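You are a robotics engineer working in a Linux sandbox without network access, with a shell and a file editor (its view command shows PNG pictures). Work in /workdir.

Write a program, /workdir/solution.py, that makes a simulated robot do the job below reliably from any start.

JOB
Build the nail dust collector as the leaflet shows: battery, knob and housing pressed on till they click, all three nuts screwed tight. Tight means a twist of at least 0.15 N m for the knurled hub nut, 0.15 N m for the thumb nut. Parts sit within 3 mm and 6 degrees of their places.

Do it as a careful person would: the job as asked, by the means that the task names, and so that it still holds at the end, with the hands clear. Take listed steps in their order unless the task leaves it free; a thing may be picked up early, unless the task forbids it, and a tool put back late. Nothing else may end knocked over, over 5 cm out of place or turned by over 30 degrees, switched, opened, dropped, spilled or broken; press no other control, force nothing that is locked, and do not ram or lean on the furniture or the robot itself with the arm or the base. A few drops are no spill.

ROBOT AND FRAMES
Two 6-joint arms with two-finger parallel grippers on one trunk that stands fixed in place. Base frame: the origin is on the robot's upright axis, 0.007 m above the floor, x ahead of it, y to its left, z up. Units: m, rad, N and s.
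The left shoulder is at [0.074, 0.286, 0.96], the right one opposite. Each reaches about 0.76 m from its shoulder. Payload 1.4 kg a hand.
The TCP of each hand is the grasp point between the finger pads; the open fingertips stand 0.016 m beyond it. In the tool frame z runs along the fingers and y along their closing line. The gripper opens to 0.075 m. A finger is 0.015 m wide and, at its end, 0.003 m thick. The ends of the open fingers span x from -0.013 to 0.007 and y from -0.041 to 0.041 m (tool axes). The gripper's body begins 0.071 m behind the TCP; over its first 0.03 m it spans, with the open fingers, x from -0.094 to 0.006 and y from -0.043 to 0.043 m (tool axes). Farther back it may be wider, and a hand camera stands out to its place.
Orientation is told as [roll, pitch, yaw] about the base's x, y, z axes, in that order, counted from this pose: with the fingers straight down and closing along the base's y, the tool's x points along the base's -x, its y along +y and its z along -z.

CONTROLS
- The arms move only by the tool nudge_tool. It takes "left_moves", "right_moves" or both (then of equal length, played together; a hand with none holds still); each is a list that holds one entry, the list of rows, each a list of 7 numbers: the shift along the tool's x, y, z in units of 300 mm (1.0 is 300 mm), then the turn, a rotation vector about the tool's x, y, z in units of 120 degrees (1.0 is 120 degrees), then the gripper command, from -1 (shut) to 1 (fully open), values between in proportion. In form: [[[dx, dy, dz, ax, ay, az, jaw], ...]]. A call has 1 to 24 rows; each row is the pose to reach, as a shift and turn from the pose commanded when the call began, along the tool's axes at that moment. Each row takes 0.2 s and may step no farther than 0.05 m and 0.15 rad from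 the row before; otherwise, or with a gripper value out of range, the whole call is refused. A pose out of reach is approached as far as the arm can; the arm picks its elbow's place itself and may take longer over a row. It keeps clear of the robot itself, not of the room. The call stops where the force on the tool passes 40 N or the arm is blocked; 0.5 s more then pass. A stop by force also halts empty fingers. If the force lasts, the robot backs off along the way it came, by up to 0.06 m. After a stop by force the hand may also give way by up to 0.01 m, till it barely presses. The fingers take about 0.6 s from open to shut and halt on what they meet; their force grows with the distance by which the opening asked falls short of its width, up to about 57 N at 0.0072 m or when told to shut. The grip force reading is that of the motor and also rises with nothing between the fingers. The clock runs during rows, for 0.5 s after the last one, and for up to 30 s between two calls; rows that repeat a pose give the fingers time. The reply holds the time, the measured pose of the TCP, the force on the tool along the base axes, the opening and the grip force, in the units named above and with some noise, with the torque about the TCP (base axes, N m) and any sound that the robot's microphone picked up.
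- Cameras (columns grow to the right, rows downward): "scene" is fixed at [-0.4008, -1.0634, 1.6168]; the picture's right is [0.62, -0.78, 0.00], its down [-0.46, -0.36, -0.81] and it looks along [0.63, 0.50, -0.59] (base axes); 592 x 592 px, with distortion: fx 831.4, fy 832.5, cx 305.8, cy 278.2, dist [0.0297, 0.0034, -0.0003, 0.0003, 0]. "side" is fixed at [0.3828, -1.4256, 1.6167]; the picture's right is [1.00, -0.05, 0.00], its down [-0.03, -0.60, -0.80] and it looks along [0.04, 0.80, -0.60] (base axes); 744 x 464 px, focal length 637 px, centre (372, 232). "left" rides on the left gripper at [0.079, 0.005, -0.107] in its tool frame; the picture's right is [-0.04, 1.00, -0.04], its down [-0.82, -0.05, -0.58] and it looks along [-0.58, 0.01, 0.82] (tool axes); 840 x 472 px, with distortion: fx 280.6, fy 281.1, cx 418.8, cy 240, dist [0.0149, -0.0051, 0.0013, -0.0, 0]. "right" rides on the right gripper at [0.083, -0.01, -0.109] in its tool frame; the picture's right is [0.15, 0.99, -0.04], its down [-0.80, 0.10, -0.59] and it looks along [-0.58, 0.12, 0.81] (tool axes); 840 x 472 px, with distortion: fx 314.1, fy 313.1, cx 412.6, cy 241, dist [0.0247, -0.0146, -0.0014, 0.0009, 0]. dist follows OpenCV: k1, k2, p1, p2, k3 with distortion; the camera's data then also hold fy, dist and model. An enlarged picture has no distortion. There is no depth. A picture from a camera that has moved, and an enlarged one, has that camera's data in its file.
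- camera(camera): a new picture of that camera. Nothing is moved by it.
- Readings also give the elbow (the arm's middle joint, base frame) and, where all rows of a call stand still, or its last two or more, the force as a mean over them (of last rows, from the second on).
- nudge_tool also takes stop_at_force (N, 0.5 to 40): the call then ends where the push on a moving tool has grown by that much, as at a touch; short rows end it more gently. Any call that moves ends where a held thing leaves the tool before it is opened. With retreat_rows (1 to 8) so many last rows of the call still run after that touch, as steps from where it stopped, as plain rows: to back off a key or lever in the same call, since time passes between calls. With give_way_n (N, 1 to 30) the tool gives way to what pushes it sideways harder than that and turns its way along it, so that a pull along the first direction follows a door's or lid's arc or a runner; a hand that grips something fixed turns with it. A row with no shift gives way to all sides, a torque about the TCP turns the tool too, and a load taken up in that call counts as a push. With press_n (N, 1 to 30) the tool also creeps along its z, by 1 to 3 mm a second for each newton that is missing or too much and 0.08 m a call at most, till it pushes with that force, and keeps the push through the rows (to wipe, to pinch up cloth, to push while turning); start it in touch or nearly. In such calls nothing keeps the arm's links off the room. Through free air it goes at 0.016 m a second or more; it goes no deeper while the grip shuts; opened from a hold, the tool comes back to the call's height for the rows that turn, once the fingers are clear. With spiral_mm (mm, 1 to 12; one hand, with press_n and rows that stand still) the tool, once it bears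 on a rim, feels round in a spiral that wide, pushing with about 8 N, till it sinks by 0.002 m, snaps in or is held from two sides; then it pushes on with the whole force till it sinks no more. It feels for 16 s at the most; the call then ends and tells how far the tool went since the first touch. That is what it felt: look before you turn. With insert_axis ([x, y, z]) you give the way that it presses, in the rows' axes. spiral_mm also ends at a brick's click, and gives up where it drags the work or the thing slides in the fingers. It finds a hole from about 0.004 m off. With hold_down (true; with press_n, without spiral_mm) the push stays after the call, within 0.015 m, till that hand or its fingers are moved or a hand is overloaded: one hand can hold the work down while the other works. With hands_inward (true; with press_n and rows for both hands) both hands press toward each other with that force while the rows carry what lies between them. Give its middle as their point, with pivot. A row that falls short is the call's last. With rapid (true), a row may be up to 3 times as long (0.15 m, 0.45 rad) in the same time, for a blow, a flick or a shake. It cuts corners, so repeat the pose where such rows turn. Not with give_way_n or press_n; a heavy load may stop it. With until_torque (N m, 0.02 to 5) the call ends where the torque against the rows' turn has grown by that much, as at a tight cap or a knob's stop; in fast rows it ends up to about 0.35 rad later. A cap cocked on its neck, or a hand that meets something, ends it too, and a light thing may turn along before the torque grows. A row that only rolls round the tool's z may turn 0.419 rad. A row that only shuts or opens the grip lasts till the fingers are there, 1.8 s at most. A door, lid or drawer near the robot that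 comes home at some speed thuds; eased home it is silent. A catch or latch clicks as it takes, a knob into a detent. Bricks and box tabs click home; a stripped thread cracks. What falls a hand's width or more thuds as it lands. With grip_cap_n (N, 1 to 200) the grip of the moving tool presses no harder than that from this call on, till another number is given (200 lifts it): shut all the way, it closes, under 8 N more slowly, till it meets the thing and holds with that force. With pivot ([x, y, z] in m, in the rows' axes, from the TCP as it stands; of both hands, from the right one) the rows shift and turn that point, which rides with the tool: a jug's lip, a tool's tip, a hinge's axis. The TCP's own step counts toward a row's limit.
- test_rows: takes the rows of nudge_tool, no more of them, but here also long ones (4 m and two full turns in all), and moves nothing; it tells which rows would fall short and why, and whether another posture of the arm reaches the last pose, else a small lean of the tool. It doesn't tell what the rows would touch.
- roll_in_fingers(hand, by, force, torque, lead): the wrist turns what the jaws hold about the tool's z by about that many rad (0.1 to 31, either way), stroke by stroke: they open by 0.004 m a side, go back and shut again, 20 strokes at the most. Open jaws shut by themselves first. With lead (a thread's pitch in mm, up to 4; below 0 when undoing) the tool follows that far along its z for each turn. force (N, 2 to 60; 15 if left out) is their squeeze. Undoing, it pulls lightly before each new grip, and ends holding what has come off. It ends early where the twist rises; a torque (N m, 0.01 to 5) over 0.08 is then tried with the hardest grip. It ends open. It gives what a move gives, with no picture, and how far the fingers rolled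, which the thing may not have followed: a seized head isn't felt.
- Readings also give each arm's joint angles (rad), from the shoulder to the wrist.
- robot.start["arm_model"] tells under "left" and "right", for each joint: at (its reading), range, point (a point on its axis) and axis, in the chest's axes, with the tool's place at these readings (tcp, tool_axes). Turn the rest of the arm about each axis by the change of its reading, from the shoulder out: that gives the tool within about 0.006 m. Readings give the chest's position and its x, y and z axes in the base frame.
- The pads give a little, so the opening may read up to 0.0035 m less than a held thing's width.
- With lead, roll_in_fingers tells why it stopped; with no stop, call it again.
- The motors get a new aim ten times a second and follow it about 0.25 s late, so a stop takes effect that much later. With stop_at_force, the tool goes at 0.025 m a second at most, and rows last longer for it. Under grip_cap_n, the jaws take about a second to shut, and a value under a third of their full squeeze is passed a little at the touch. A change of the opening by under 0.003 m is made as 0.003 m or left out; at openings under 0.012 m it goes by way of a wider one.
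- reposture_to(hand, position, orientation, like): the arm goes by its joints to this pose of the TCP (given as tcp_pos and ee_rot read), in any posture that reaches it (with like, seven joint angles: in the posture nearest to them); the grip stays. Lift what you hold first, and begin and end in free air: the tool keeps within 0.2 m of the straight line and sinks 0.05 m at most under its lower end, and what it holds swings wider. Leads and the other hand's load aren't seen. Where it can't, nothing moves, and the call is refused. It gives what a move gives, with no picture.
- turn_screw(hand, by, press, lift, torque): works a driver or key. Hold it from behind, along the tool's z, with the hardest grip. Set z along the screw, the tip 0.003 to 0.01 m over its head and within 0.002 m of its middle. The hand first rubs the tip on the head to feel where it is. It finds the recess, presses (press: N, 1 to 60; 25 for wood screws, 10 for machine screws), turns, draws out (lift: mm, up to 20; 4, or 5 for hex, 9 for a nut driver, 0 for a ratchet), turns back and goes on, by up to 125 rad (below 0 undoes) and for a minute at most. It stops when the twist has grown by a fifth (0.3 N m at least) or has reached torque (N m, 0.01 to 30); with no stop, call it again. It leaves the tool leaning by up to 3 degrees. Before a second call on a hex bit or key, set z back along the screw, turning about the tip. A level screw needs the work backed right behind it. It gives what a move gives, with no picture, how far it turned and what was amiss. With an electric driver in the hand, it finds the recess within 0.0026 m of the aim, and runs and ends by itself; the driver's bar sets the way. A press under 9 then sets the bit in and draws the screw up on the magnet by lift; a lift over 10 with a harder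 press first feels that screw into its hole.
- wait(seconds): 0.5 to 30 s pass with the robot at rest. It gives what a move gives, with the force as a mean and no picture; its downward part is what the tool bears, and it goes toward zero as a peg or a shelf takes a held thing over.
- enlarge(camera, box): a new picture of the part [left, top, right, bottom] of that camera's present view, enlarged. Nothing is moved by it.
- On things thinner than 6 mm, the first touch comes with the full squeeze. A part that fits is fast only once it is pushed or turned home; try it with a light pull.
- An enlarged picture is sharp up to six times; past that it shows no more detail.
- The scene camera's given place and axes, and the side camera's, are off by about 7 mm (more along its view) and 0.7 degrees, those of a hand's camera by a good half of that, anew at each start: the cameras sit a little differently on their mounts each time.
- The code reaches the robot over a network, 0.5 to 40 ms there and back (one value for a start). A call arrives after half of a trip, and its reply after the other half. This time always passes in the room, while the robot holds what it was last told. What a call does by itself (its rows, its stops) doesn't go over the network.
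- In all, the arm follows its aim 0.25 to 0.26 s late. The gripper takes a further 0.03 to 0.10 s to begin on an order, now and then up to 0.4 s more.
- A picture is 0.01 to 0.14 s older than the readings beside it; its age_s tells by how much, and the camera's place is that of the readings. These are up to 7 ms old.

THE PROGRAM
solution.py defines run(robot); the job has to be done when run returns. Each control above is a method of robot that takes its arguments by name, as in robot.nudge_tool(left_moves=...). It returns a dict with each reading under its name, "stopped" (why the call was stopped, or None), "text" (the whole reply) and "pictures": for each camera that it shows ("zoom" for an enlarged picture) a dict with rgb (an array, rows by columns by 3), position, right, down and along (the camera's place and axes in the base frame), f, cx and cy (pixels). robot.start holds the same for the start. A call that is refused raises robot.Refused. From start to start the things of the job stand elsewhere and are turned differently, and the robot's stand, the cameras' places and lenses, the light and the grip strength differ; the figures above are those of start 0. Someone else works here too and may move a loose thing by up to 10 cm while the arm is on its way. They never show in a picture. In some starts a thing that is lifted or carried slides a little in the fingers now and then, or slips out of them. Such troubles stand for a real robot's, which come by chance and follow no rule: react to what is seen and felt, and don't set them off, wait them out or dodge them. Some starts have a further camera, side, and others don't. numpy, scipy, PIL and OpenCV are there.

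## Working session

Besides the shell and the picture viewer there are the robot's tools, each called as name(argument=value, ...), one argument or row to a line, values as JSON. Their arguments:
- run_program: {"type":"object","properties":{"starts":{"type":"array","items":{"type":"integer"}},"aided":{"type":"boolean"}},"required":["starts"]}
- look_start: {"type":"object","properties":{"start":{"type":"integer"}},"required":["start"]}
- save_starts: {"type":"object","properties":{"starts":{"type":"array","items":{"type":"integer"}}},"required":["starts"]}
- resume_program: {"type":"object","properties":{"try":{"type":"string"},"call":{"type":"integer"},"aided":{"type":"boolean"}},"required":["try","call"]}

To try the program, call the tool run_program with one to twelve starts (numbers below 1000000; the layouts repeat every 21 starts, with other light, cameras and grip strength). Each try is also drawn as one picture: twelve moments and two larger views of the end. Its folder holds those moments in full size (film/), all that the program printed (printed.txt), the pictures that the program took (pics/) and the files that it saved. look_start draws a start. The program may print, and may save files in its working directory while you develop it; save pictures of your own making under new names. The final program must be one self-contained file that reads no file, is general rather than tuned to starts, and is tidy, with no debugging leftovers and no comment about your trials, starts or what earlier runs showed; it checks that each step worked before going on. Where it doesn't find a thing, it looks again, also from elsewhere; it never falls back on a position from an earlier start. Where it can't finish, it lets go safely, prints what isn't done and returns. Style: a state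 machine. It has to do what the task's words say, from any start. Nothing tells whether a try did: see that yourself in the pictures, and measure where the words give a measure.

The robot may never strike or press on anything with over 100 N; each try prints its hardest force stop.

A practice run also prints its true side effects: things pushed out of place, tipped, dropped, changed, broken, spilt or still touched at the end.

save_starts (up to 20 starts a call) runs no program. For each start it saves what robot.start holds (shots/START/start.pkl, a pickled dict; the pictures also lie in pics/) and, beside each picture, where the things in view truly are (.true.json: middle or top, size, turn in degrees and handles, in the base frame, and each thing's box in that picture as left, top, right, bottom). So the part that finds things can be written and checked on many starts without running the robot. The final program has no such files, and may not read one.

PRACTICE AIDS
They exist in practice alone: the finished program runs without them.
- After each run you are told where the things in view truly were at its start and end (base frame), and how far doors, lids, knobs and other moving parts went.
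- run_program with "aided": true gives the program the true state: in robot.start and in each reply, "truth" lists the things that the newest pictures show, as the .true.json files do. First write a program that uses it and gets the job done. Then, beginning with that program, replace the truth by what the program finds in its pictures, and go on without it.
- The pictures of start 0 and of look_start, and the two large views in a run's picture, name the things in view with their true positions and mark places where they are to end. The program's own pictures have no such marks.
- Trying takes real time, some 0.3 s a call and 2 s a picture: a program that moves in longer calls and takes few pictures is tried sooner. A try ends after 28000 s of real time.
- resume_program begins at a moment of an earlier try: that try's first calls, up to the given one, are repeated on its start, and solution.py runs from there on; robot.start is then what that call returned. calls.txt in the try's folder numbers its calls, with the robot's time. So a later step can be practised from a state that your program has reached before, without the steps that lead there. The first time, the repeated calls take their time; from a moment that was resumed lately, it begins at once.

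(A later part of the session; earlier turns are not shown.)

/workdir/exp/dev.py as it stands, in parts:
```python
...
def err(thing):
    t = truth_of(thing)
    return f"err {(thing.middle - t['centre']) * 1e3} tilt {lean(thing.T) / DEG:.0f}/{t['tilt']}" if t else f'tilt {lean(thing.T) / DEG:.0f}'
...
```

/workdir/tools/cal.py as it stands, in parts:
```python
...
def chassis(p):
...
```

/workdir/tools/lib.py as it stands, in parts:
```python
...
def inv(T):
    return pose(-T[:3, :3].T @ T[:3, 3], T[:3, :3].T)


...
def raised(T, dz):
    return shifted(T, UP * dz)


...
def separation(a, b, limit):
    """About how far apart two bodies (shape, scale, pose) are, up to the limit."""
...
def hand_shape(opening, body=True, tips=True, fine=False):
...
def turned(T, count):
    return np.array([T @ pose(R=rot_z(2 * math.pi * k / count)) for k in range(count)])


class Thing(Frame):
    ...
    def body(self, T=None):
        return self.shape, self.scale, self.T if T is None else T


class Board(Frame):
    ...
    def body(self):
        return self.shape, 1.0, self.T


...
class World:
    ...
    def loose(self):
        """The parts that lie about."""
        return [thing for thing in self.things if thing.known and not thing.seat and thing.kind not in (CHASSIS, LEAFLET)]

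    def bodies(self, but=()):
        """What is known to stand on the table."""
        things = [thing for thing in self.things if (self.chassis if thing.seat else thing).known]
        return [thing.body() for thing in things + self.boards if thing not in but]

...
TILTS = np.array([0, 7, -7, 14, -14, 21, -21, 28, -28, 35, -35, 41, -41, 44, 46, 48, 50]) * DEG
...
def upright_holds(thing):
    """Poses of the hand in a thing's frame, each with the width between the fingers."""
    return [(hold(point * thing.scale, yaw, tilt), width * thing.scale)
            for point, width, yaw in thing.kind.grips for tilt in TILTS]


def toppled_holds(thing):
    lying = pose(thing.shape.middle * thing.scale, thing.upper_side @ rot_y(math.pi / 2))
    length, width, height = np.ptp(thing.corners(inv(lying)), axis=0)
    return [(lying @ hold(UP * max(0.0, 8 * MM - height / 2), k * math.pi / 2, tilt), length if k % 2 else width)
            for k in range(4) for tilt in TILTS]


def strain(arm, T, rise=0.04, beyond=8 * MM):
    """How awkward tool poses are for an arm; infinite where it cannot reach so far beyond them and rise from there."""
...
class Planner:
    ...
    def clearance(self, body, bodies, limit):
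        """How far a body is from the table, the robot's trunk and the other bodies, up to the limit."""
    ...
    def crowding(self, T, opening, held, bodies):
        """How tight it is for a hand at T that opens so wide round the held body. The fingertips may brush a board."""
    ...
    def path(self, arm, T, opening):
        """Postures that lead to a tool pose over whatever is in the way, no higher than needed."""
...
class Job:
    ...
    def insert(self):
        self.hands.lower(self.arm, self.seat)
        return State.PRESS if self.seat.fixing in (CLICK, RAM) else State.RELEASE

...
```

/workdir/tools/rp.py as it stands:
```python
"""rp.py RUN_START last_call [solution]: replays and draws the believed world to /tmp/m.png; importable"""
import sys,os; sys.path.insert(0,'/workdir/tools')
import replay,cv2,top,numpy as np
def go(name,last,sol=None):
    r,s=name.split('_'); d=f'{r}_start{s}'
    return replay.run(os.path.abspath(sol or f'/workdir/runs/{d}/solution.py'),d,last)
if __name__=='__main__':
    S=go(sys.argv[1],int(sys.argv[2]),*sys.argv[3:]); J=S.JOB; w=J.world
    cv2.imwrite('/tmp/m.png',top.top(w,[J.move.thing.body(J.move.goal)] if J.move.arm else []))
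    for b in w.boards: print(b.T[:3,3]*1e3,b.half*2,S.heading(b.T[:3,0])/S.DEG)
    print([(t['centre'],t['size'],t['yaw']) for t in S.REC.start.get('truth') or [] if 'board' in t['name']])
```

```bash
cd /workdir && ./sm 023 9 | cut -c1-220; ./lg 023_209 0 600 'STATE (appr|carry|check|search)|SETB|exam.*damper ok'
```

```text
023_start190 L1 [1118 p392 1337s] END 15 15  0.955 cpu 109 real 2609 motR~ knoR~ chaR~ knoR batR~ batR damR damR damL~ damR ! damR damL~ damR motR impR ! impR nutR houL~ houR griR~ griR griR~ filR~ filR griR ! nutR nutR
   [313 p137 307s] insert the right arm was stopped: stopped in row 4 (right hand): the held thing left the tool; the commanded pose is now the m
   [488 p212 461s] insert the impeller did not go into its seat
   [830 p323 886s] approach the thumb nut is not where it was expected
023_start191 L2 [966 p331 1220s] END 15 15  0.951 cpu 95 real 2501 knoR batR~ batR damR damR ! damR~ damR damR damR motR impR nutR houL~ houR griR griR~ filR griR nutR nutR
   [241 p124 199s] insert the right arm was stopped: stopped in row 1 (right hand): the held thing left the tool; the commanded pose is now the m
023_start192 L3 [95 p50 239s] END 1 15  0.946 cpu 190 real 430 knoR ! ! ! ! !
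   [77 p50 65s] choose no battery is in sight and in reach
   [81 p50 101s] choose no battery is in sight and in reach
   [85 p50 136s] choose no battery is in sight and in reach
   [89 p50 171s] choose no battery is in sight and in reach
   [93 p50 205s] choose no battery is in sight and in reach
023_start196 L7 [228 p118 227s] END 0 15  0.930 cpu 41 real 373 batR~ nutR~ chaR~ ! ! griR~ ! ! !
   [107 p52 107s] approach the knob is not where it was expected
   [127 p64 126s] approach the knob is not where it was expected
   [181 p91 178s] approach the knob is not where it was expected
   [200 p102 198s] approach the knob is not where it was expected
   [226 p118 222s] approach the knob is not where it was expected
023_start197 L8 [690 p252 815s] END 11 15  1.017 cpu 78 real 1454 knoR batR~ batR damR~ damR damR damR damR motL~ motR impR nutR~ nutR houL~ houR griR griR~ ! ! ! ! !
   [639 p240 753s] grasp the fingers missed the filter
   [651 p243 765s] grasp the fingers missed the filter
   [663 p246 780s] grasp the fingers missed the filter
   [675 p249 792s] grasp the fingers missed the filter
   [688 p252 810s] grasp the fingers missed the filter
023_start198 L9 [1131 p367 1468s] END 15 15  0.931 cpu 116 real 3019 knoR batR~ batR damR~ damL ! damL damR ! damR damL damL~ damR motL impL nutR houL griR griR~ filR griR nutR nutR ! nutR
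   [198 p95 188s] insert the damper could not be lined up
   [232 p108 224s] insert the damper is not where it was expected
   [968 p333 1193s] release the thumb nut is not where it was expected
023_start200 L11 [963 p313 1306s] END 15 15  0.991 cpu 95 real 2600 chaR~ knoR batR~ batR damR damL damL damL~ damR motR impL nutR houL griR~ griR griR~ filR griR nutR nutR~ nutR
023_start203 L14 [884 p330 1000s] END 10 15  1.014 cpu 116 real 1782 knoR batR~ batR~ ! ! batR~ batR damR damR damL~ damR damL~ damR motR impR~ impR nutR houL~ houR griR~ ! griR ! griR~ griR ! griR~ griR ! griR ! griR~ !
   [113 p62 113s] carry the right arm was stopped: stopped in row 9 (right hand): the held thing left the tool; the commanded pose is now the mea
   [131 p70 135s] grasp the right arm was stopped: stopped in row 3 (right hand): the held thing left the tool; the commanded pose is now the mea
   [727 p266 857s] grasp the right arm was stopped: stopped in row 3 (right hand): the held thing left the tool; the commanded pose is now the me
   [767 p286 889s] insert the grille has turned between the fingers
   [815 p304 934s] insert the grille has turned between the fingers
   [857 p319 974s] insert the grille is not where it was expected
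   [882 p330 995s] insert the grille has turned between the fingers
   [884 p330 1000s] carry the right arm was stopped: stopped in row 15 (right hand): the held thing left the tool; the commanded pose is now the 
   [884 p330 1000s] finish the right arm was stopped: stopped in row 15 (right hand): the held thing left the tool; the commanded pose is now the
023_start206 L17 [379 p162 494s] END 5 15  0.950 cpu 143 real 794 knoR batR~ batR ! batR damR damL~ damR damL~ damR damL~ damR ! damR~ damR ! ! ! !
   [111 p61 108s] carry the right arm was stopped: stopped in row 9 (right hand): the held thing left the tool; the commanded pose is now the mea
   [337 p151 354s] insert the damper has turned between the fingers
   [360 p157 382s] insert the damper has slipped out of the fingers
   [369 p162 388s] choose no damper is in sight and in reach
   [373 p162 427s] choose no damper is in sight and in reach
   [377 p162 461s] choose no damper is in sight and in reach
023_start207 L18 [1212 p421 1527s] END 15 15  0.960 cpu 123 real 3170 knoR~ chaR~ knoR ! batR~ batR~ batR damR damR damL damR~ damR motL impL nutR houL griR griR~ filR ! filR griR nutR nutR
   [139 p75 116s] grasp the battery is not where it was expected
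   [817 p322 895s] insert the filter did not go into its seat
023_start208 L19 [1096 p371 1402s] END 15 15  0.942 cpu 113 real 2927 knoR batR~ batR damR~ damR damR damR damL~ damR motR impR nutR houL~ houR griR~ griR griR~ filR griR nutR~ nutR nutR
023_start209 L20 [1287 p484 1607s] END 15 15  1.006 cpu 144 real 3158 knoR batR~ batR damR ! damL~ damR ! ! damL~ damR damL~ ! damR motR impR~ impR nutR houL~ houR griR griR~ filR griR nutR nutR
   [172 p88 158s] approach the damper is not where it was expected
   [257 p134 243s] approach the damper is not where it was expected
   [354 p209 316s] grasp the damper has slipped out of the fingers
   [444 p241 428s] grasp the fingers missed the damper
22 p20  exam right damper ok 0.91 sh 1.00 [450.7 -85.7 728.7] err [-0. 0.9 3.5] tilt 1/0 
23 p21  exam left damper ok 0.93 sh 1.00 [572. 252. 756.1] err [-0.1 0.4 1.7] tilt 1/0 
24 p22  exam left damper ok 0.91 sh 1.00 [471.8 152.9 753.6] err [1.7 -0.1 -0.3] tilt 1/0 
25 p23  exam left damper ok 0.92 sh 1.00 [541.5 107. 753.4] err [1.9 0.6 -0.2] tilt 1/0 
41 p35  STATE approach knob knob right cost 0.3 seat r 0.35 tilt 7 w 22 
51 p39  STATE carry knob knob right cost 0.6 seat r 0.35 tilt 7 w 21 
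80 p52  STATE check knob 
80 p52  STATE approach battery battery right cost 10.6 [400. -270.] r 0.28 tilt 35 w 46 
90 p56  STATE carry battery battery right cost 6.8 [400. -270.] r 0.29 tilt 35 w 46 
102 p58  STATE approach battery battery right cost 1.9 seat r 0.35 tilt 14 w 34 
112 p62  STATE carry battery battery right cost 1.3 seat r 0.35 tilt 14 w 34 
141 p75  STATE check battery 
141 p75  STATE approach damper damper right cost 0.1 seat r 0.43 tilt 7 w 14 
143 p76  exam right damper ok 0.95 sh 1.00 [436.1 -98.9 745.1] err [4.3 2.4 -1.7] tilt 0/0 
151 p79  STATE carry damper damper right cost 0.9 seat r 0.43 tilt 7 w 12 
169 p87  STATE check damper 
169 p87  STATE approach damper damper left cost 7.6 [400. -180.] r 0.52 tilt 28 w 14 
172 p88  SETBACK approach the damper is not where it was expected 
176 p88  STATE search damper 
208 p116  exam side damper ok 0.62 sh 0.86 [766.6 289.9 750.6] err [84.8 -73.4 76.8] tilt 42/0 
208 p116  STATE approach damper damper left cost 7.6 [400. -180.] r 0.44 tilt 28 w 14 
211 p117  exam left damper ok 0.88 sh 1.00 [472.5 154.3 752.4] err [-0.6 -0.2 -7.7] tilt 1/0 
219 p120  STATE carry damper damper left cost 7.9 [415. -75.] r 0.43 tilt 13 w 12 
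227 p122  STATE approach damper damper right cost 2.2 seat r 0.42 tilt 21 w 14 
230 p123  exam right damper ok 0.91 sh 1.00 [417.3 -76.4 744.9] err [4. 2.6 -2.] tilt 0/0 
238 p126  STATE carry damper damper right cost 2.1 seat r 0.43 tilt 20 w 12 
254 p133  STATE check damper 
254 p133  STATE approach damper damper left cost 10.3 [385. -255.] r 0.62 tilt 27 w 14 
257 p134  SETBACK approach the damper is not where it was expected 
261 p134  STATE search damper 
342 p205  STATE approach damper damper left cost 5.9 [415. -75.] r 0.52 tilt 14 w 14 
344 p206  exam left damper ok 0.92 sh 1.00 [581. 253. 744.6] err [-0.5 6.4 -2.8] tilt 0/0 
354 p209  SETBACK grasp the damper has slipped out of the fingers 
358 p209  STATE search damper 
363 p214  exam left damper ok 0.93 sh 1.00 [583.2 253.9 747.6] err [1.3 5.8 -2.4] tilt 0/0 
364 p215  exam left damper ok 0.84 sh 1.00 [543. 106.7 745.2] err [1.1 5.1 -2.7] tilt 0/0 
364 p215  STATE approach damper damper left cost 5.2 [415. -75.] r 0.51 tilt 14 w 14 
366 p216  exam left damper ok 0.90 sh 1.00 [539.1 112.1 752.3] err [-4. 5.3 -3.] tilt 0/0 
376 p219  STATE carry damper damper left cost 5.6 [415. -75.] r 0.51 tilt 13 w 12 
384 p221  STATE approach damper damper right cost 0.2 seat r 0.42 tilt 7 w 14 
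387 p222  exam right damper ok 0.94 sh 1.00 [414.4 -73.6 744.2] err [2. 5.7 -2.6] tilt 0/0 
395 p225  STATE carry damper damper right cost 0.6 seat r 0.43 tilt 7 w 12 
411 p232  STATE check damper 
411 p232  STATE approach damper damper left cost 9.3 [415. -75.] r 0.52 tilt 14 w 14 
414 p233  exam left damper ok 0.92 sh 1.00 [578.6 255.2 744.3] err [-4.1 7.7 -3.] tilt 0/0 
422 p236  STATE carry damper damper left cost 9.6 [415. -75.] r 0.52 tilt 13 w 12 
430 p238  STATE approach damper damper right cost 2.1 seat r 0.42 tilt 21 w 14 
433 p239  exam right damper ok 0.91 sh 1.00 [416.3 -77.1 744.4] err [2.7 5.1 -3.] tilt 0/0 
444 p241  SETBACK grasp the fingers missed the damper 
448 p241  STATE approach damper damper right cost 2.0 seat r 0.43 tilt 20 w 14 
450 p242  exam right damper ok 0.92 sh 1.00 [420.8 -67.7 744.5] err [3. 4.5 -2.8] tilt 0/0 
463 p245  STATE carry damper damper right cost 2.5 seat r 0.43 tilt 20 w 12 
487 p256  STATE check damper 
487 p256  STATE approach motor motor right cost 2.4 seat r 0.55 tilt 21 w 34 
497 p260  STATE carry motor motor right cost 2.0 seat r 0.55 tilt 21 w 34 
515 p268  STATE check motor 
515 p268  STATE approach impeller impeller right cost 9.9 [505. 15.] r 0.68 tilt 48 w 32 
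525 p272  STATE carry impeller impeller right cost 7.3 [505. 15.] r 0.68 tilt 48 w 31 
537 p274  STATE approach impeller impeller right cost 2.0 seat r 0.55 tilt 21 w 32 
547 p278  STATE carry impeller impeller right cost 1.8 seat r 0.55 tilt 21 w 30 
571 p289  STATE check impeller 
571 p289  STATE approach hub nut hub nut right cost 0.6 seat r 0.37 tilt 13 w 22 
583 p294  STATE carry hub nut hub nut right cost 1.6 seat r 0.37 tilt 13 w 19 
```

```bash
cd /workdir && export OMP_NUM_THREADS=1; ./lg 023_209 169 173; ./lg 023_196 98 130 'STATE (appr|carry)|SETB|exam|sight'; ./lg 023_197 628 640 'STATE (appr|carry)|SETB|exam|sight|mv';  python tools/show.py 023_start209 2 800 88 88r && cp /tmp/m.png /tmp/m1.png && python tools/show.py 023_start196 2 800 52 64 && cp /tmp/m.png /tmp/m2.png && python tools/show.py 023_start197 2 800 239 240 && python -c "
import cv2,numpy as np
cv2.imwrite('/tmp/m.png',np.vstack([cv2.imread('/tmp/m1.png'),cv2.imread('/tmp/m2.png'),cv2.imread('/tmp/m.png')]))"
```

```text
169 p87  sight r chassis ok 0.67 sh 0.24 su 1 [-0.6 -0.2 -0.4 -0.1 -1.6 0.9] err [5.9 3.6 -3.1] tilt 0/0 
169 p87  sight r damper ok 0.82 sh 0.86 su 1 [0. 0.4 -0.7 -8.5 -19.3 1.] err [5.8 2.9 -1.9] tilt 1/0 
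169 p87  fit [-0.2 0.3 0.6 14.7 -15.1 0.1] lag [-0.2 0.1 1.5] F [0.6 0.4 0.1] 
169 p87  STATE check damper 
169 p87  STATE choose damper scale 1.004 cpu 28 real 288 
169 p87  STATE approach damper damper left cost 7.6 [400. -180.] r 0.52 tilt 28 w 14 
170 p87  mv r 16 F [0.6 -0.4 1.0] w 75.1 0.0 z 1.0393 
171 p87  mv l 12 F [-2.1 0.7 -0.3] w 30.1 0.0 z 0.8657 
172 p88  exam left damper NO 0.39 sh 1.00 [541.1 109.2 752.4] 
172 p88  SETBACK approach the damper is not where it was expected 
172 p88  STATE recover damper 
173 p88  mv r 0 F [1.4 -0.7 1.4] w 75.1 0.1 z 1.0393 
105 p51  sight r chassis ok 0.74 sh 0.81 su 0 [-1.5 -1.6 -0.3 -1. -7.2 3.8] err [-0.4 1.1 -2.] tilt 1/0 
105 p51  STATE approach knob knob right cost 0.8 seat r 0.34 tilt 14 w 21 
107 p52  exam right knob NO 0.57 sh 0.91 [391. -243.8 742.1] 
107 p52  SETBACK approach the knob is not where it was expected 
122 p61  exam left knob NO 0.38 sh 0.81 [677.1 -656. 711.2] 
123 p62  exam left knob NO 0.38 sh 0.79 [662.9 -608.3 714.1] 
124 p63  exam left knob ok 0.59 sh 1.00 [592.2 -561.6 768.] err [138.3 -229.8 9.6] tilt 32/0 
124 p63  STATE approach knob knob right cost 3.6 seat r 0.50 tilt 13 w 21 
127 p64  exam right knob NO 0.11 sh 0.66 [531.3 -474.8 753.6] 
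127 p64  SETBACK approach the knob is not where it was expected 
628 p236  mv r 4 F [-0.8 0.2 -1.2] w 69.9 0.1 z 0.8001 
629 p236  mv r 1 F [0.0 -0.1 -0.8] w 69.9 0.1 z 0.8 
630 p237  sight r grille ok 0.84 sh 0.80 su 0 [-0.3 0. -0.1 -1.3 -8.4 -0.2] err [-3.4 5.9 -0.] tilt 1/0 
630 p237  STATE approach filter filter right cost 0.3 seat r 0.47 tilt 7 w 3 
631 p237  mv r 18 F [2.8 -1.8 0.1] w 19.4 0.0 z 0.856 
632 p237  mv r 1 F [-1.4 0.3 -0.3] w 19.4 0.0 z 0.8562 
633 p238  sight r filter ok 0.71 sh 0.64 su 1 [2.7 -1.2 -0.5 -3.1 -1.9 -1.1] err [-0.5 3.5 -3.6] tilt 0/0 
634 p238  mv r 4 F [3.1 -1.7 -0.6] w 19.4 0.0 z 0.8146 
635 p239  sight r filter ok 0.71 sh 0.60 su 0 [0.6 -1.8 -0.3 0.6 -0.2 3.5] err [-1.5 2.2 -3.4] tilt 0/0 
636 p239  mv r 5 F [0.2 0.3 -0.2] w 19.4 0.0 z 0.7871 
637 p240  sight r filter ok 0.69 sh 0.56 su 1 [0.6 0.2 0.5 -0.4 1.6 -0.9] err [-1.6 2.4 -3.8] tilt 0/0 
638 p240  mv r 3 F [-1.0 1.6 0.1] w 19.4 0.0 z 0.7806 
639 p240  mv r 1 F [-0.8 -0.1 0.8] w 0.0 34.9 z 0.7805 
639 p240  SETBACK grasp the fingers missed the filter 
640 p240  mv r 0 F [-0.3 0.0 1.3] w 0.0 35.3 z 0.7805 
```

View /tmp/m.png

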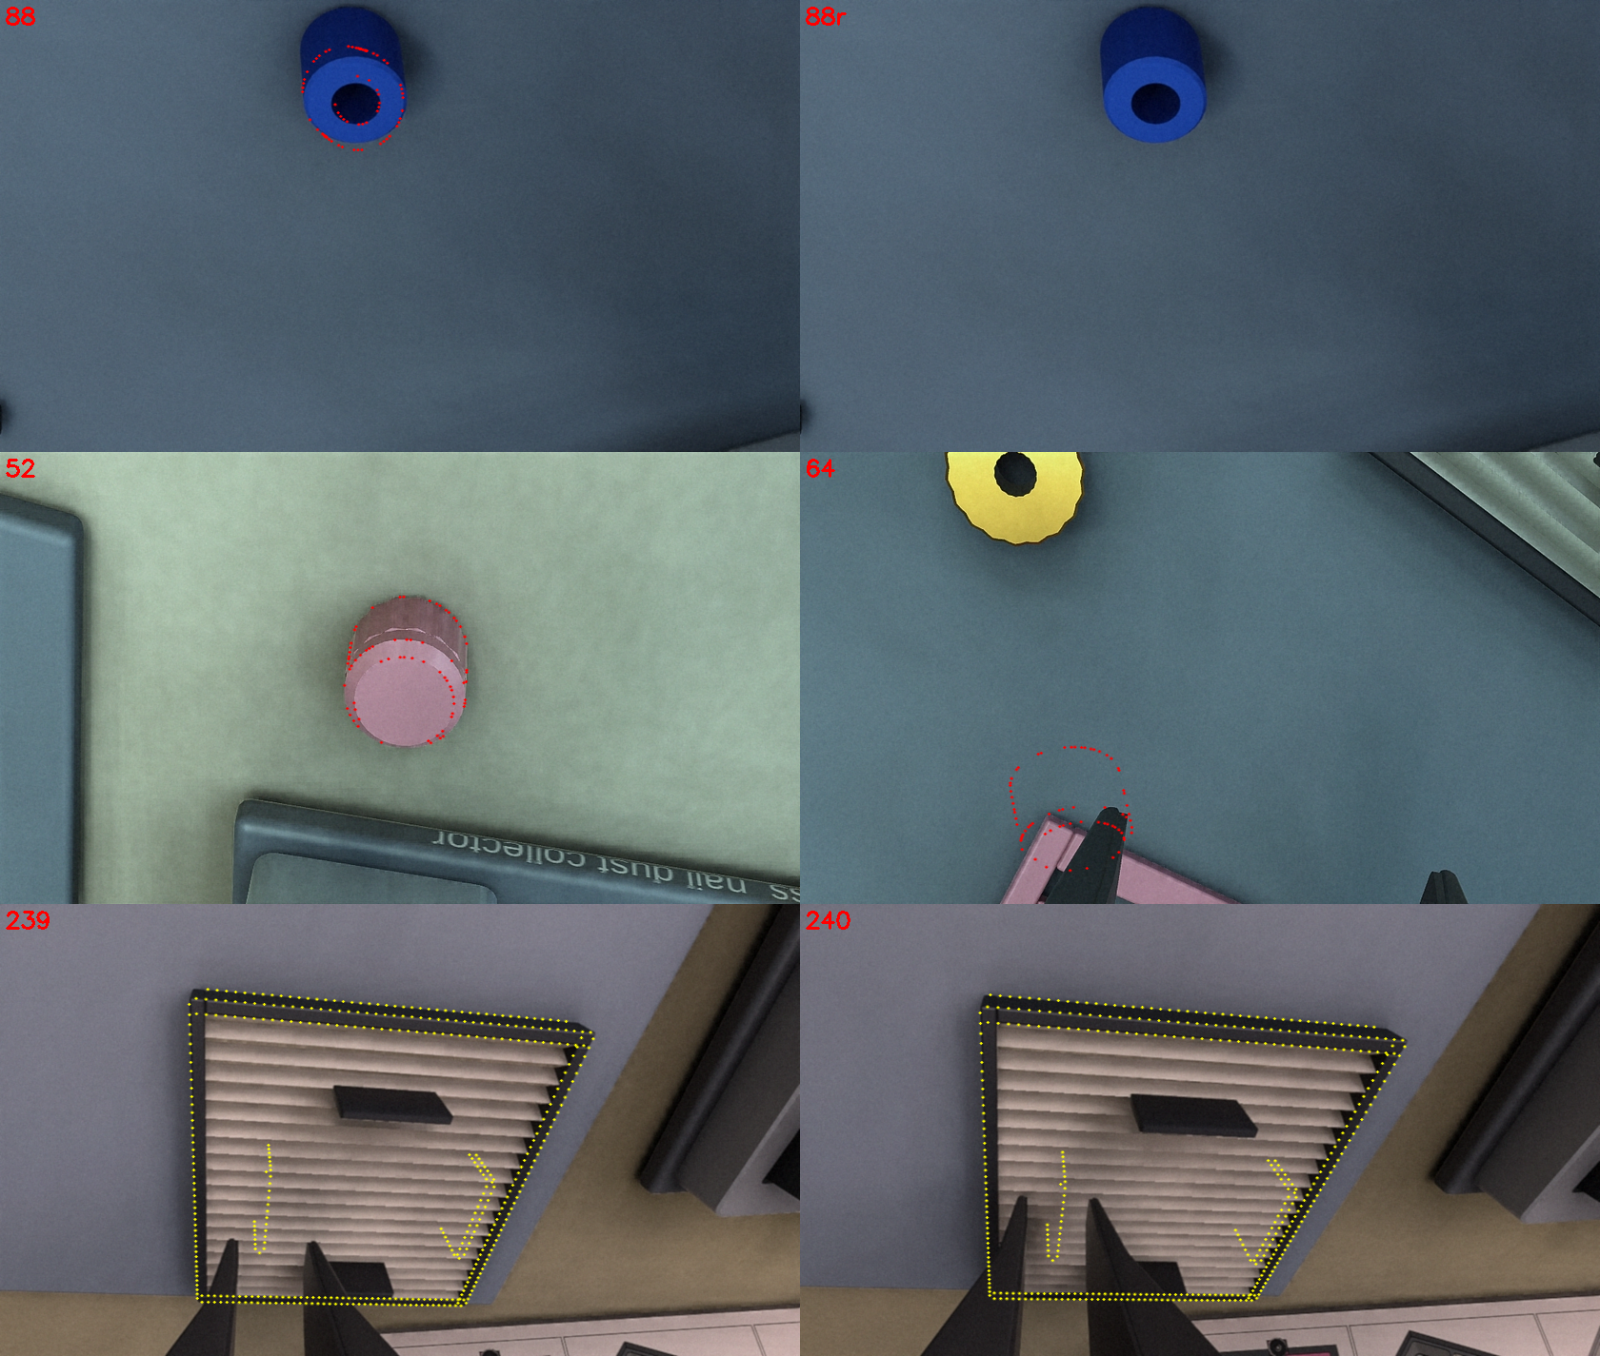

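```bash
cd /workdir && export OMP_NUM_THREADS=1; cat > /tmp/t.py <<'E'
import sys; sys.path.insert(0,'/workdir/tools')
import rp, numpy as np, top, cv2
name,last,kind=sys.argv[1],int(sys.argv[2]),sys.argv[3]
m=rp.go(name,last)
J=m.JOB; w=J.world; P=J.planner
np.set_printoptions(precision=1,suppress=True)
t=[t for t in w.loose() if t.kind is getattr(m,kind)][0]
print(t.middle*1e3,m.err(t),(m.inv(w.chassis.T)@t.T)[:3,3]*1e3/t.scale,t.T[:3,2])
cv2.imwrite('/tmp/top_%s.png'%name,top.top(w,[]))
arm=w.right
holds=m.toppled_holds(t) if t.toppled else m.upright_holds(t); bodies=w.bodies([t])
src=[t.T] if t.toppled else m.turned(t.T,t.kind.turns)
R=[]
for h,(G,wd) in enumerate(holds):
  for s,X in enumerate(src):
    T=X@G; st=float(m.strain(arm,T,beyond=.001))
    if st<1e9:
        o=round(wd*1e3+9); hand=m.hand_shape(o),1.,m.raised(T,.005)
        R.append((round(P.clearance(hand,[b for b in bodies if b[0] not in [x.shape for x in w.boards]],.02)*1e3,1),round(P.clearance((m.hand_shape(o,tips=False),1.,T),bodies,.02)*1e3,1),round(m.separation(hand,t.body(X),.02)*1e3,1),h//17,round(m.TILTS[h%17]/m.DEG),s,round(st,1),round(P.crowding(T,wd+.009,t.body(X),bodies),1)))
for r in sorted(R,reverse=True)[:8]: print([float(x) for x in r])
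E
python /tmp/t.py 023_192 77 BATTERY 2>&1 | tail -9;  python /tmp/t.py 023_206 369 DAMPER 2>&1 | tail -9; ./lg 023_203 715 770 'STATE (appr|carry|ins)|SETB|exam|sight . gri|held|mv r 1 '; grep -c "" runs/023_start203/my.txt
```

```text
[ 214.3 -376.3  765.4] err [0.3 6.7 2.4] tilt 88/89 [ 385.9 -193.5   25.6] [0.2 1.  0. ]
[-6.0, -6.0, 4.4, 1.0, -41.0, 0.0, 1.2, inf]
[-20.4, -20.4, 2.3, 2.0, -41.0, 0.0, 6.0, inf]
[-20.8, -20.8, 4.2, 1.0, -35.0, 0.0, 0.8, inf]
[-24.3, -24.3, 2.5, 2.0, -35.0, 0.0, 5.2, inf]
[-27.9, -27.9, 2.7, 2.0, -28.0, 0.0, 4.6, inf]
[-32.0, -32.0, 2.2, 2.0, -21.0, 0.0, 4.7, inf]
[-37.1, -37.1, 4.3, 1.0, -28.0, 0.0, 0.4, inf]
[-52.2, -52.2, 4.4, 1.0, -21.0, 0.0, 0.1, inf]
[ 444.  -210.   744.5] err [-1.   5.  -7.5] tilt 89/90 [ 67.  -84.3   3.4] [ 0.9 -0.3  0. ]
[0.0, 13.4, 3.1, 2.0, 44.0, 0.0, 2.4, inf]
[-0.1, 8.9, 3.2, 2.0, 46.0, 0.0, 2.7, inf]
[-0.1, 4.4, 3.3, 2.0, 48.0, 0.0, 2.9, inf]
[-0.2, -0.1, 3.3, 2.0, 50.0, 0.0, 3.2, inf]
[-0.3, 13.3, 3.3, 2.0, 41.0, 0.0, 2.1, inf]
[-0.3, 12.8, 3.6, 2.0, 35.0, 0.0, 1.4, inf]
[-0.8, 10.0, 3.9, 2.0, 28.0, 0.0, 0.9, inf]
[-0.8, 6.4, 4.1, 2.0, 21.0, 0.0, 0.4, inf]
717 p262  mv r 1 F [0.8 -0.3 -1.2] w 21.2 0.1 z 0.7969 
718 p263  sight r grille ok 0.77 sh 0.87 su 0 [-1.2 0.5 -0.8 -4.1 -1.1 -1.] err [4.9 -3.4 -1.5] tilt 0/0 
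718 p263  STATE approach grille grille right cost 4.6 seat r 0.42 tilt 28 w 61 
720 p264  sight r grille ok 0.87 sh 0.76 su 0 [-0. -1. -0. 2.2 -1.7 -1.8] err [4.3 -3.8 -1.5] tilt 0/0 
722 p265  sight r grille ok 0.81 sh 0.83 su 0 [0. -0.2 0. 0.4 -1.2 -0.6] err [4.2 -3.9 -1.6] tilt 0/0 
724 p266  sight r grille ok 0.83 sh 0.68 su 1 [0. 0.9 -0.2 -1.1 -0.5 -2.4] err [4.2 -3.4 -1.4] tilt 0/0 
726 p266  mv r 1 F [0.1 0.1 0.3] w 59.9 55.0 z 0.7756 
727 p266  CALL nudge_tool | stopped in row 3 (right hand): the held thing left the tool; the commanded pose is now the measured one {} 
727 p266  SETBACK grasp the right arm was stopped: stopped in row 3 (right hand): the held thing left the tool; the commanded pose is now the measured one 
736 p271  exam right grille ok 0.63 sh 0.77 [471.7 -425.8 760.2] err [18.4 -6.7 -1.4] tilt 0/0 
736 p271  STATE approach grille grille right cost 7.4 seat r 0.43 tilt 28 w 61 
738 p272  sight r grille ok 0.60 sh 0.75 su 0 [0.1 -0.2 0.3 1.3 -0.5 -0.9] err [18.5 -6.8 -1.7] tilt 0/0 
740 p273  sight r grille ok 0.58 sh 0.83 su 0 [0. 0.5 0. 0.6 -1.6 -1.6] err [18.5 -6.3 -1.7] tilt 0/0 
742 p274  sight r grille ok 0.56 sh 0.68 su 0 [-0.2 -0.4 -0.1 0.4 -1.4 -0.6] err [18.5 -6.5 -1.6] tilt 0/0 
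744 p274  mv r 1 F [-0.2 -0.2 0.7] w 59.6 55.2 z 0.7752 
746 p275  sight r grille ok 0.60 sh 0.65 su 0 [-0.4 0.1 -0.1 -2.5 -4.3 -2.3] err [18.4 -7. -1.5] tilt 0/0 
746 p275  STATE carry grille grille right cost 3.8 seat r 0.43 tilt 28 w 60 
747 p275  STATE insert grille 
748 p276  held grille ok 0.62/0.60 err [19.5 -5.1 -3.4] tilt 0/0 
750 p277  held grille ok 0.62/0.60 err [19.3 -5.1 -3.5] tilt 0/1 
752 p278  sight r grille ok 0.61 sh 0.64 su 0 [0.4 -0. -0.1 1.2 21. 0.4] err [19.6 -4.8 -2.5] tilt 1/1 
752 p278  held grille ok 0.48/0.61 err [19.6 -4.8 -2.5] tilt 1/1 
754 p279  sight r grille ok 0.58 sh 0.56 su 2 [2.1 0. -0.1 -0.6 105.5 -0.4] err [19.6 -5.2 -3.8] tilt 6/6 
754 p279  held grille ok 0.18/0.58 err [19.6 -5.2 -3.8] tilt 6/6 
755 p279  mv r 1 F [5.9 2.4 -0.3] w 59.8 55.0 z 0.8673 
756 p280  held grille ok 0.59/0.58 err [19.6 -3.8 -4.9] tilt 7/6 
758 p281  held grille ok 0.60/0.58 err [18.6 -3.8 -2.9] tilt 1/1 
760 p282  sight r grille ok 0.58 sh 0.51 su 1 [0.9 -0. -0.1 0.4 46.3 -0.] err [19.4 -3.6 -4.1] tilt 2/2 
760 p282  held grille ok 0.28/0.58 err [19.4 -3.6 -4.1] tilt 2/2 
762 p283  sight r grille ok 0.52 sh 0.48 su 1 [0.9 -0. -0.1 -0.8 35.6 -0.9] err [18.6 -2.8 -4.6] tilt 3/3 
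762 p283  held grille ok 0.31/0.52 err [18.6 -2.8 -4.6] tilt 3/3 
764 p284  sight r grille ok 0.54 sh 0.47 su 0 [0.8 -0. -0.3 0.5 34.9 0.8] err [18.2 -3.2 -4.4] tilt 3/2 
764 p284  held grille ok 0.31/0.54 err [18.2 -3.2 -4.4] tilt 3/2 
766 p285  sight r grille NO 0.53 sh 0.48 su 10 [0. 0. 0. 0. 0. 0.] err [18.8 -3.6 -4.] tilt 1/3 
766 p285  held grille NO 0.32/0.54 err [18.8 -3.6 -4.] tilt 1/3 
767 p286  sight r grille ok 0.65 sh 0.42 su 3 [4.7 -0.4 -2.7 22.4 210. 11.2] err [15.5 -3.5 -5.2] tilt 13/3 
767 p286  held grille ok 0.36/0.65 err [15.5 -3.5 -5.2] tilt 13/3 
767 p286  SETBACK insert the grille has turned between the fingers 
770 p286  STATE carry grille grille right cost 10.5 [460. -420.] r 0.54 tilt 41 w 60 
1586
```

```bash
cd /workdir && export OMP_NUM_THREADS=1; ./lg 023_203 770 884 'STATE (appr|carry|ins)|SETB|exam'; ./lg 023_203 770 884 'sight . gri' | awk 'NR%4==1';  python tools/show.py 023_start203 2 800 271 275 && python -c "
import cv2,numpy as np
a=[cv2.imread('/tmp/top_023_%d.png'%k) for k in (192,206)]
a=np.hstack([cv2.resize(x,(800,int(800*x.shape[0]/x.shape[1])),interpolation=cv2.INTER_AREA) for x in a])
cv2.imwrite('/tmp/m.png',np.vstack([a,cv2.imread('/tmp/m.png')]))"; sed -n 180,224p src/30_vision.py
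```

```text
770 p286  STATE carry grille grille right cost 10.5 [460. -420.] r 0.54 tilt 41 w 60 
782 p288  STATE approach grille grille right cost 4.5 seat r 0.43 tilt 28 w 61 
792 p292  STATE carry grille grille right cost 3.9 seat r 0.43 tilt 28 w 60 
793 p292  STATE insert grille 
815 p304  SETBACK insert the grille has turned between the fingers 
818 p304  STATE carry grille grille right cost 10.5 [460. -420.] r 0.54 tilt 34 w 60 
830 p306  STATE approach grille grille right cost 4.6 seat r 0.43 tilt 28 w 61 
840 p310  STATE carry grille grille right cost 3.9 seat r 0.43 tilt 28 w 60 
841 p310  STATE insert grille 
857 p319  SETBACK insert the grille is not where it was expected 
860 p319  STATE carry grille grille right cost 6.1 seat r 0.54 tilt 34 w 60 
861 p319  STATE insert grille 
882 p330  SETBACK insert the grille has turned between the fingers 
883 p330  STATE carry grille grille right cost 4.5 [468.4 -420.6] r 0.54 tilt 28 w 61 
884 p330  SETBACK carry the right arm was stopped: stopped in row 15 (right hand): the held thing left the tool; the commanded pose is now the measured one 
884 p330  SETBACK finish the right arm was stopped: stopped in row 15 (right hand): the held thing left the tool; the commanded pose is now the measured one 
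772 p287  sight r grille NO 0.57 sh 0.42 su 2 [0. 0. 0. 0. 0. 0.] err [15.9 -5.2 0.2] tilt 1/9 
788 p291  sight r grille ok 0.58 sh 0.68 su 2 [-0.1 -1.9 -0.2 2.9 -0.9 3.] err [17.8 -7.1 -1.7] tilt 0/0 
808 p300  sight r grille ok 0.62 sh 0.60 su 0 [0.3 0. -0. -0.1 15.9 -0.1] err [19.8 -3. -3.1] tilt 1/1 
820 p305  sight r grille NO 0.45 sh 0.38 su 1 [0. 0. 0. 0. 0. 0.] err [17.2 -6.9 0.6] tilt 0/16 
836 p309  sight r grille ok 0.57 sh 0.68 su 0 [-0.3 0.6 -0.1 -0.8 -1.4 -0.8] err [18.5 -6.3 -1.3] tilt 0/0 
856 p318  sight r grille NO 0.48 sh 0.46 su 14 [0. 0. 0. 0. 0. 0.] err [19.8 -4.2 -4.] tilt 0/5 
878 p328  sight r grille NO 0.57 sh 0.47 su 9 [0. 0. 0. 0. 0. 0.] err [19.4 -4. -4.2] tilt 0/1 
def search(view, shape, scale, poses, radius, others=(), best=3, cells=70):
    """Slides the outline of each pose over the picture by up to radius (m). Gives the best (score, pose, reach)."""
    outlines = [(T, Outline(view, shape, scale, T, others, 110, clip=False)) for T in poses]
    outlines = [(T, o) for T, o in outlines if len(o.uv) > 15]
    if not outlines:
        return []
    middle = apply(poses[0], shape.middle * scale)
    per_metre = view.f / max(middle[2], 0.05)
    step = max(1.0, min(2 * shape.extent / 24, max(2 * shape.extent / cells, 0.8 * MM)) * per_metre)
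    span = int(radius * per_metre / step) + 1
    every = np.vstack([o.uv for _, o in outlines]).clip(-0.5 * view.size, 1.5 * view.size)
    origin = every.min(0) - (span + 1) * step
    width, height = ((every.max(0) - origin) / step).astype(int) + span + 3
    grid = origin + np.stack(np.meshgrid(np.arange(width), np.arange(height)), -1) * step
    inside = view.contains(grid, 0)
    maps = {}

    def response_map(material, direction):
        if (material, direction) not in maps:
            n = rot_z(direction * math.pi / 8)[:2, 0] * step
            a, b, c, d = (view.colours(grid + k, 0.6 * step) for k in (-1.2 * n, 1.2 * n, n[::-1] * (1, -1), n[::-1] * (-1, 1)))
            across, along = contrast(a, b), contrast(c, d)
            response = edge_response(a, b, material, across) * across ** 2 / (across ** 2 + 5 * along ** 2 + 20)
            maps[material, direction] = np.where(inside, response, np.float32(0.2))
        return maps[material, direction]

    found = []
    for T, outline in outlines:
        cell = np.rint((outline.uv.clip(-0.5 * view.size, 1.5 * view.size) - origin) / step).astype(int) - span
        directions = np.rint(np.arctan2(outline.normal[:, 1], outline.normal[:, 0]) * 8 / math.pi).astype(int) % 16
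        total = np.zeros((2 * span + 1, 2 * span + 1), np.float32)
        for (u, v), direction, material, weight in zip(cell.tolist(), directions.tolist(), outline.material.tolist(),
                                                       (outline.weight / outline.weight.sum()).tolist()):
            total += weight * response_map(material, direction)[v:v + 2 * span + 1, u:u + 2 * span + 1]
        peaks = np.argwhere(total == cv2.dilate(total, np.ones((5, 5), np.uint8)))
        centre = apply(T, shape.middle * scale)
        for v, u in peaks[np.argsort(-total[peaks[:, 0], peaks[:, 1]])[:best]]:
            to = view.ray(view.project(centre) + (np.array([u, v]) - span) * step) * centre[2]
            found.append((float(total[v, u]), shifted(T, to - centre), 3.0 * step + 3))
    distinct = []
    for item in sorted(found, key=lambda item: -item[0]):
        gaps = (gap(item[1], other[1]) for other in distinct)
        if len(distinct) < best and all(norm(d[:3]) * per_metre > 3 * step or norm(d[3:]) > 15 * DEG for d in gaps):
            distinct.append(item)
    return distinct
```

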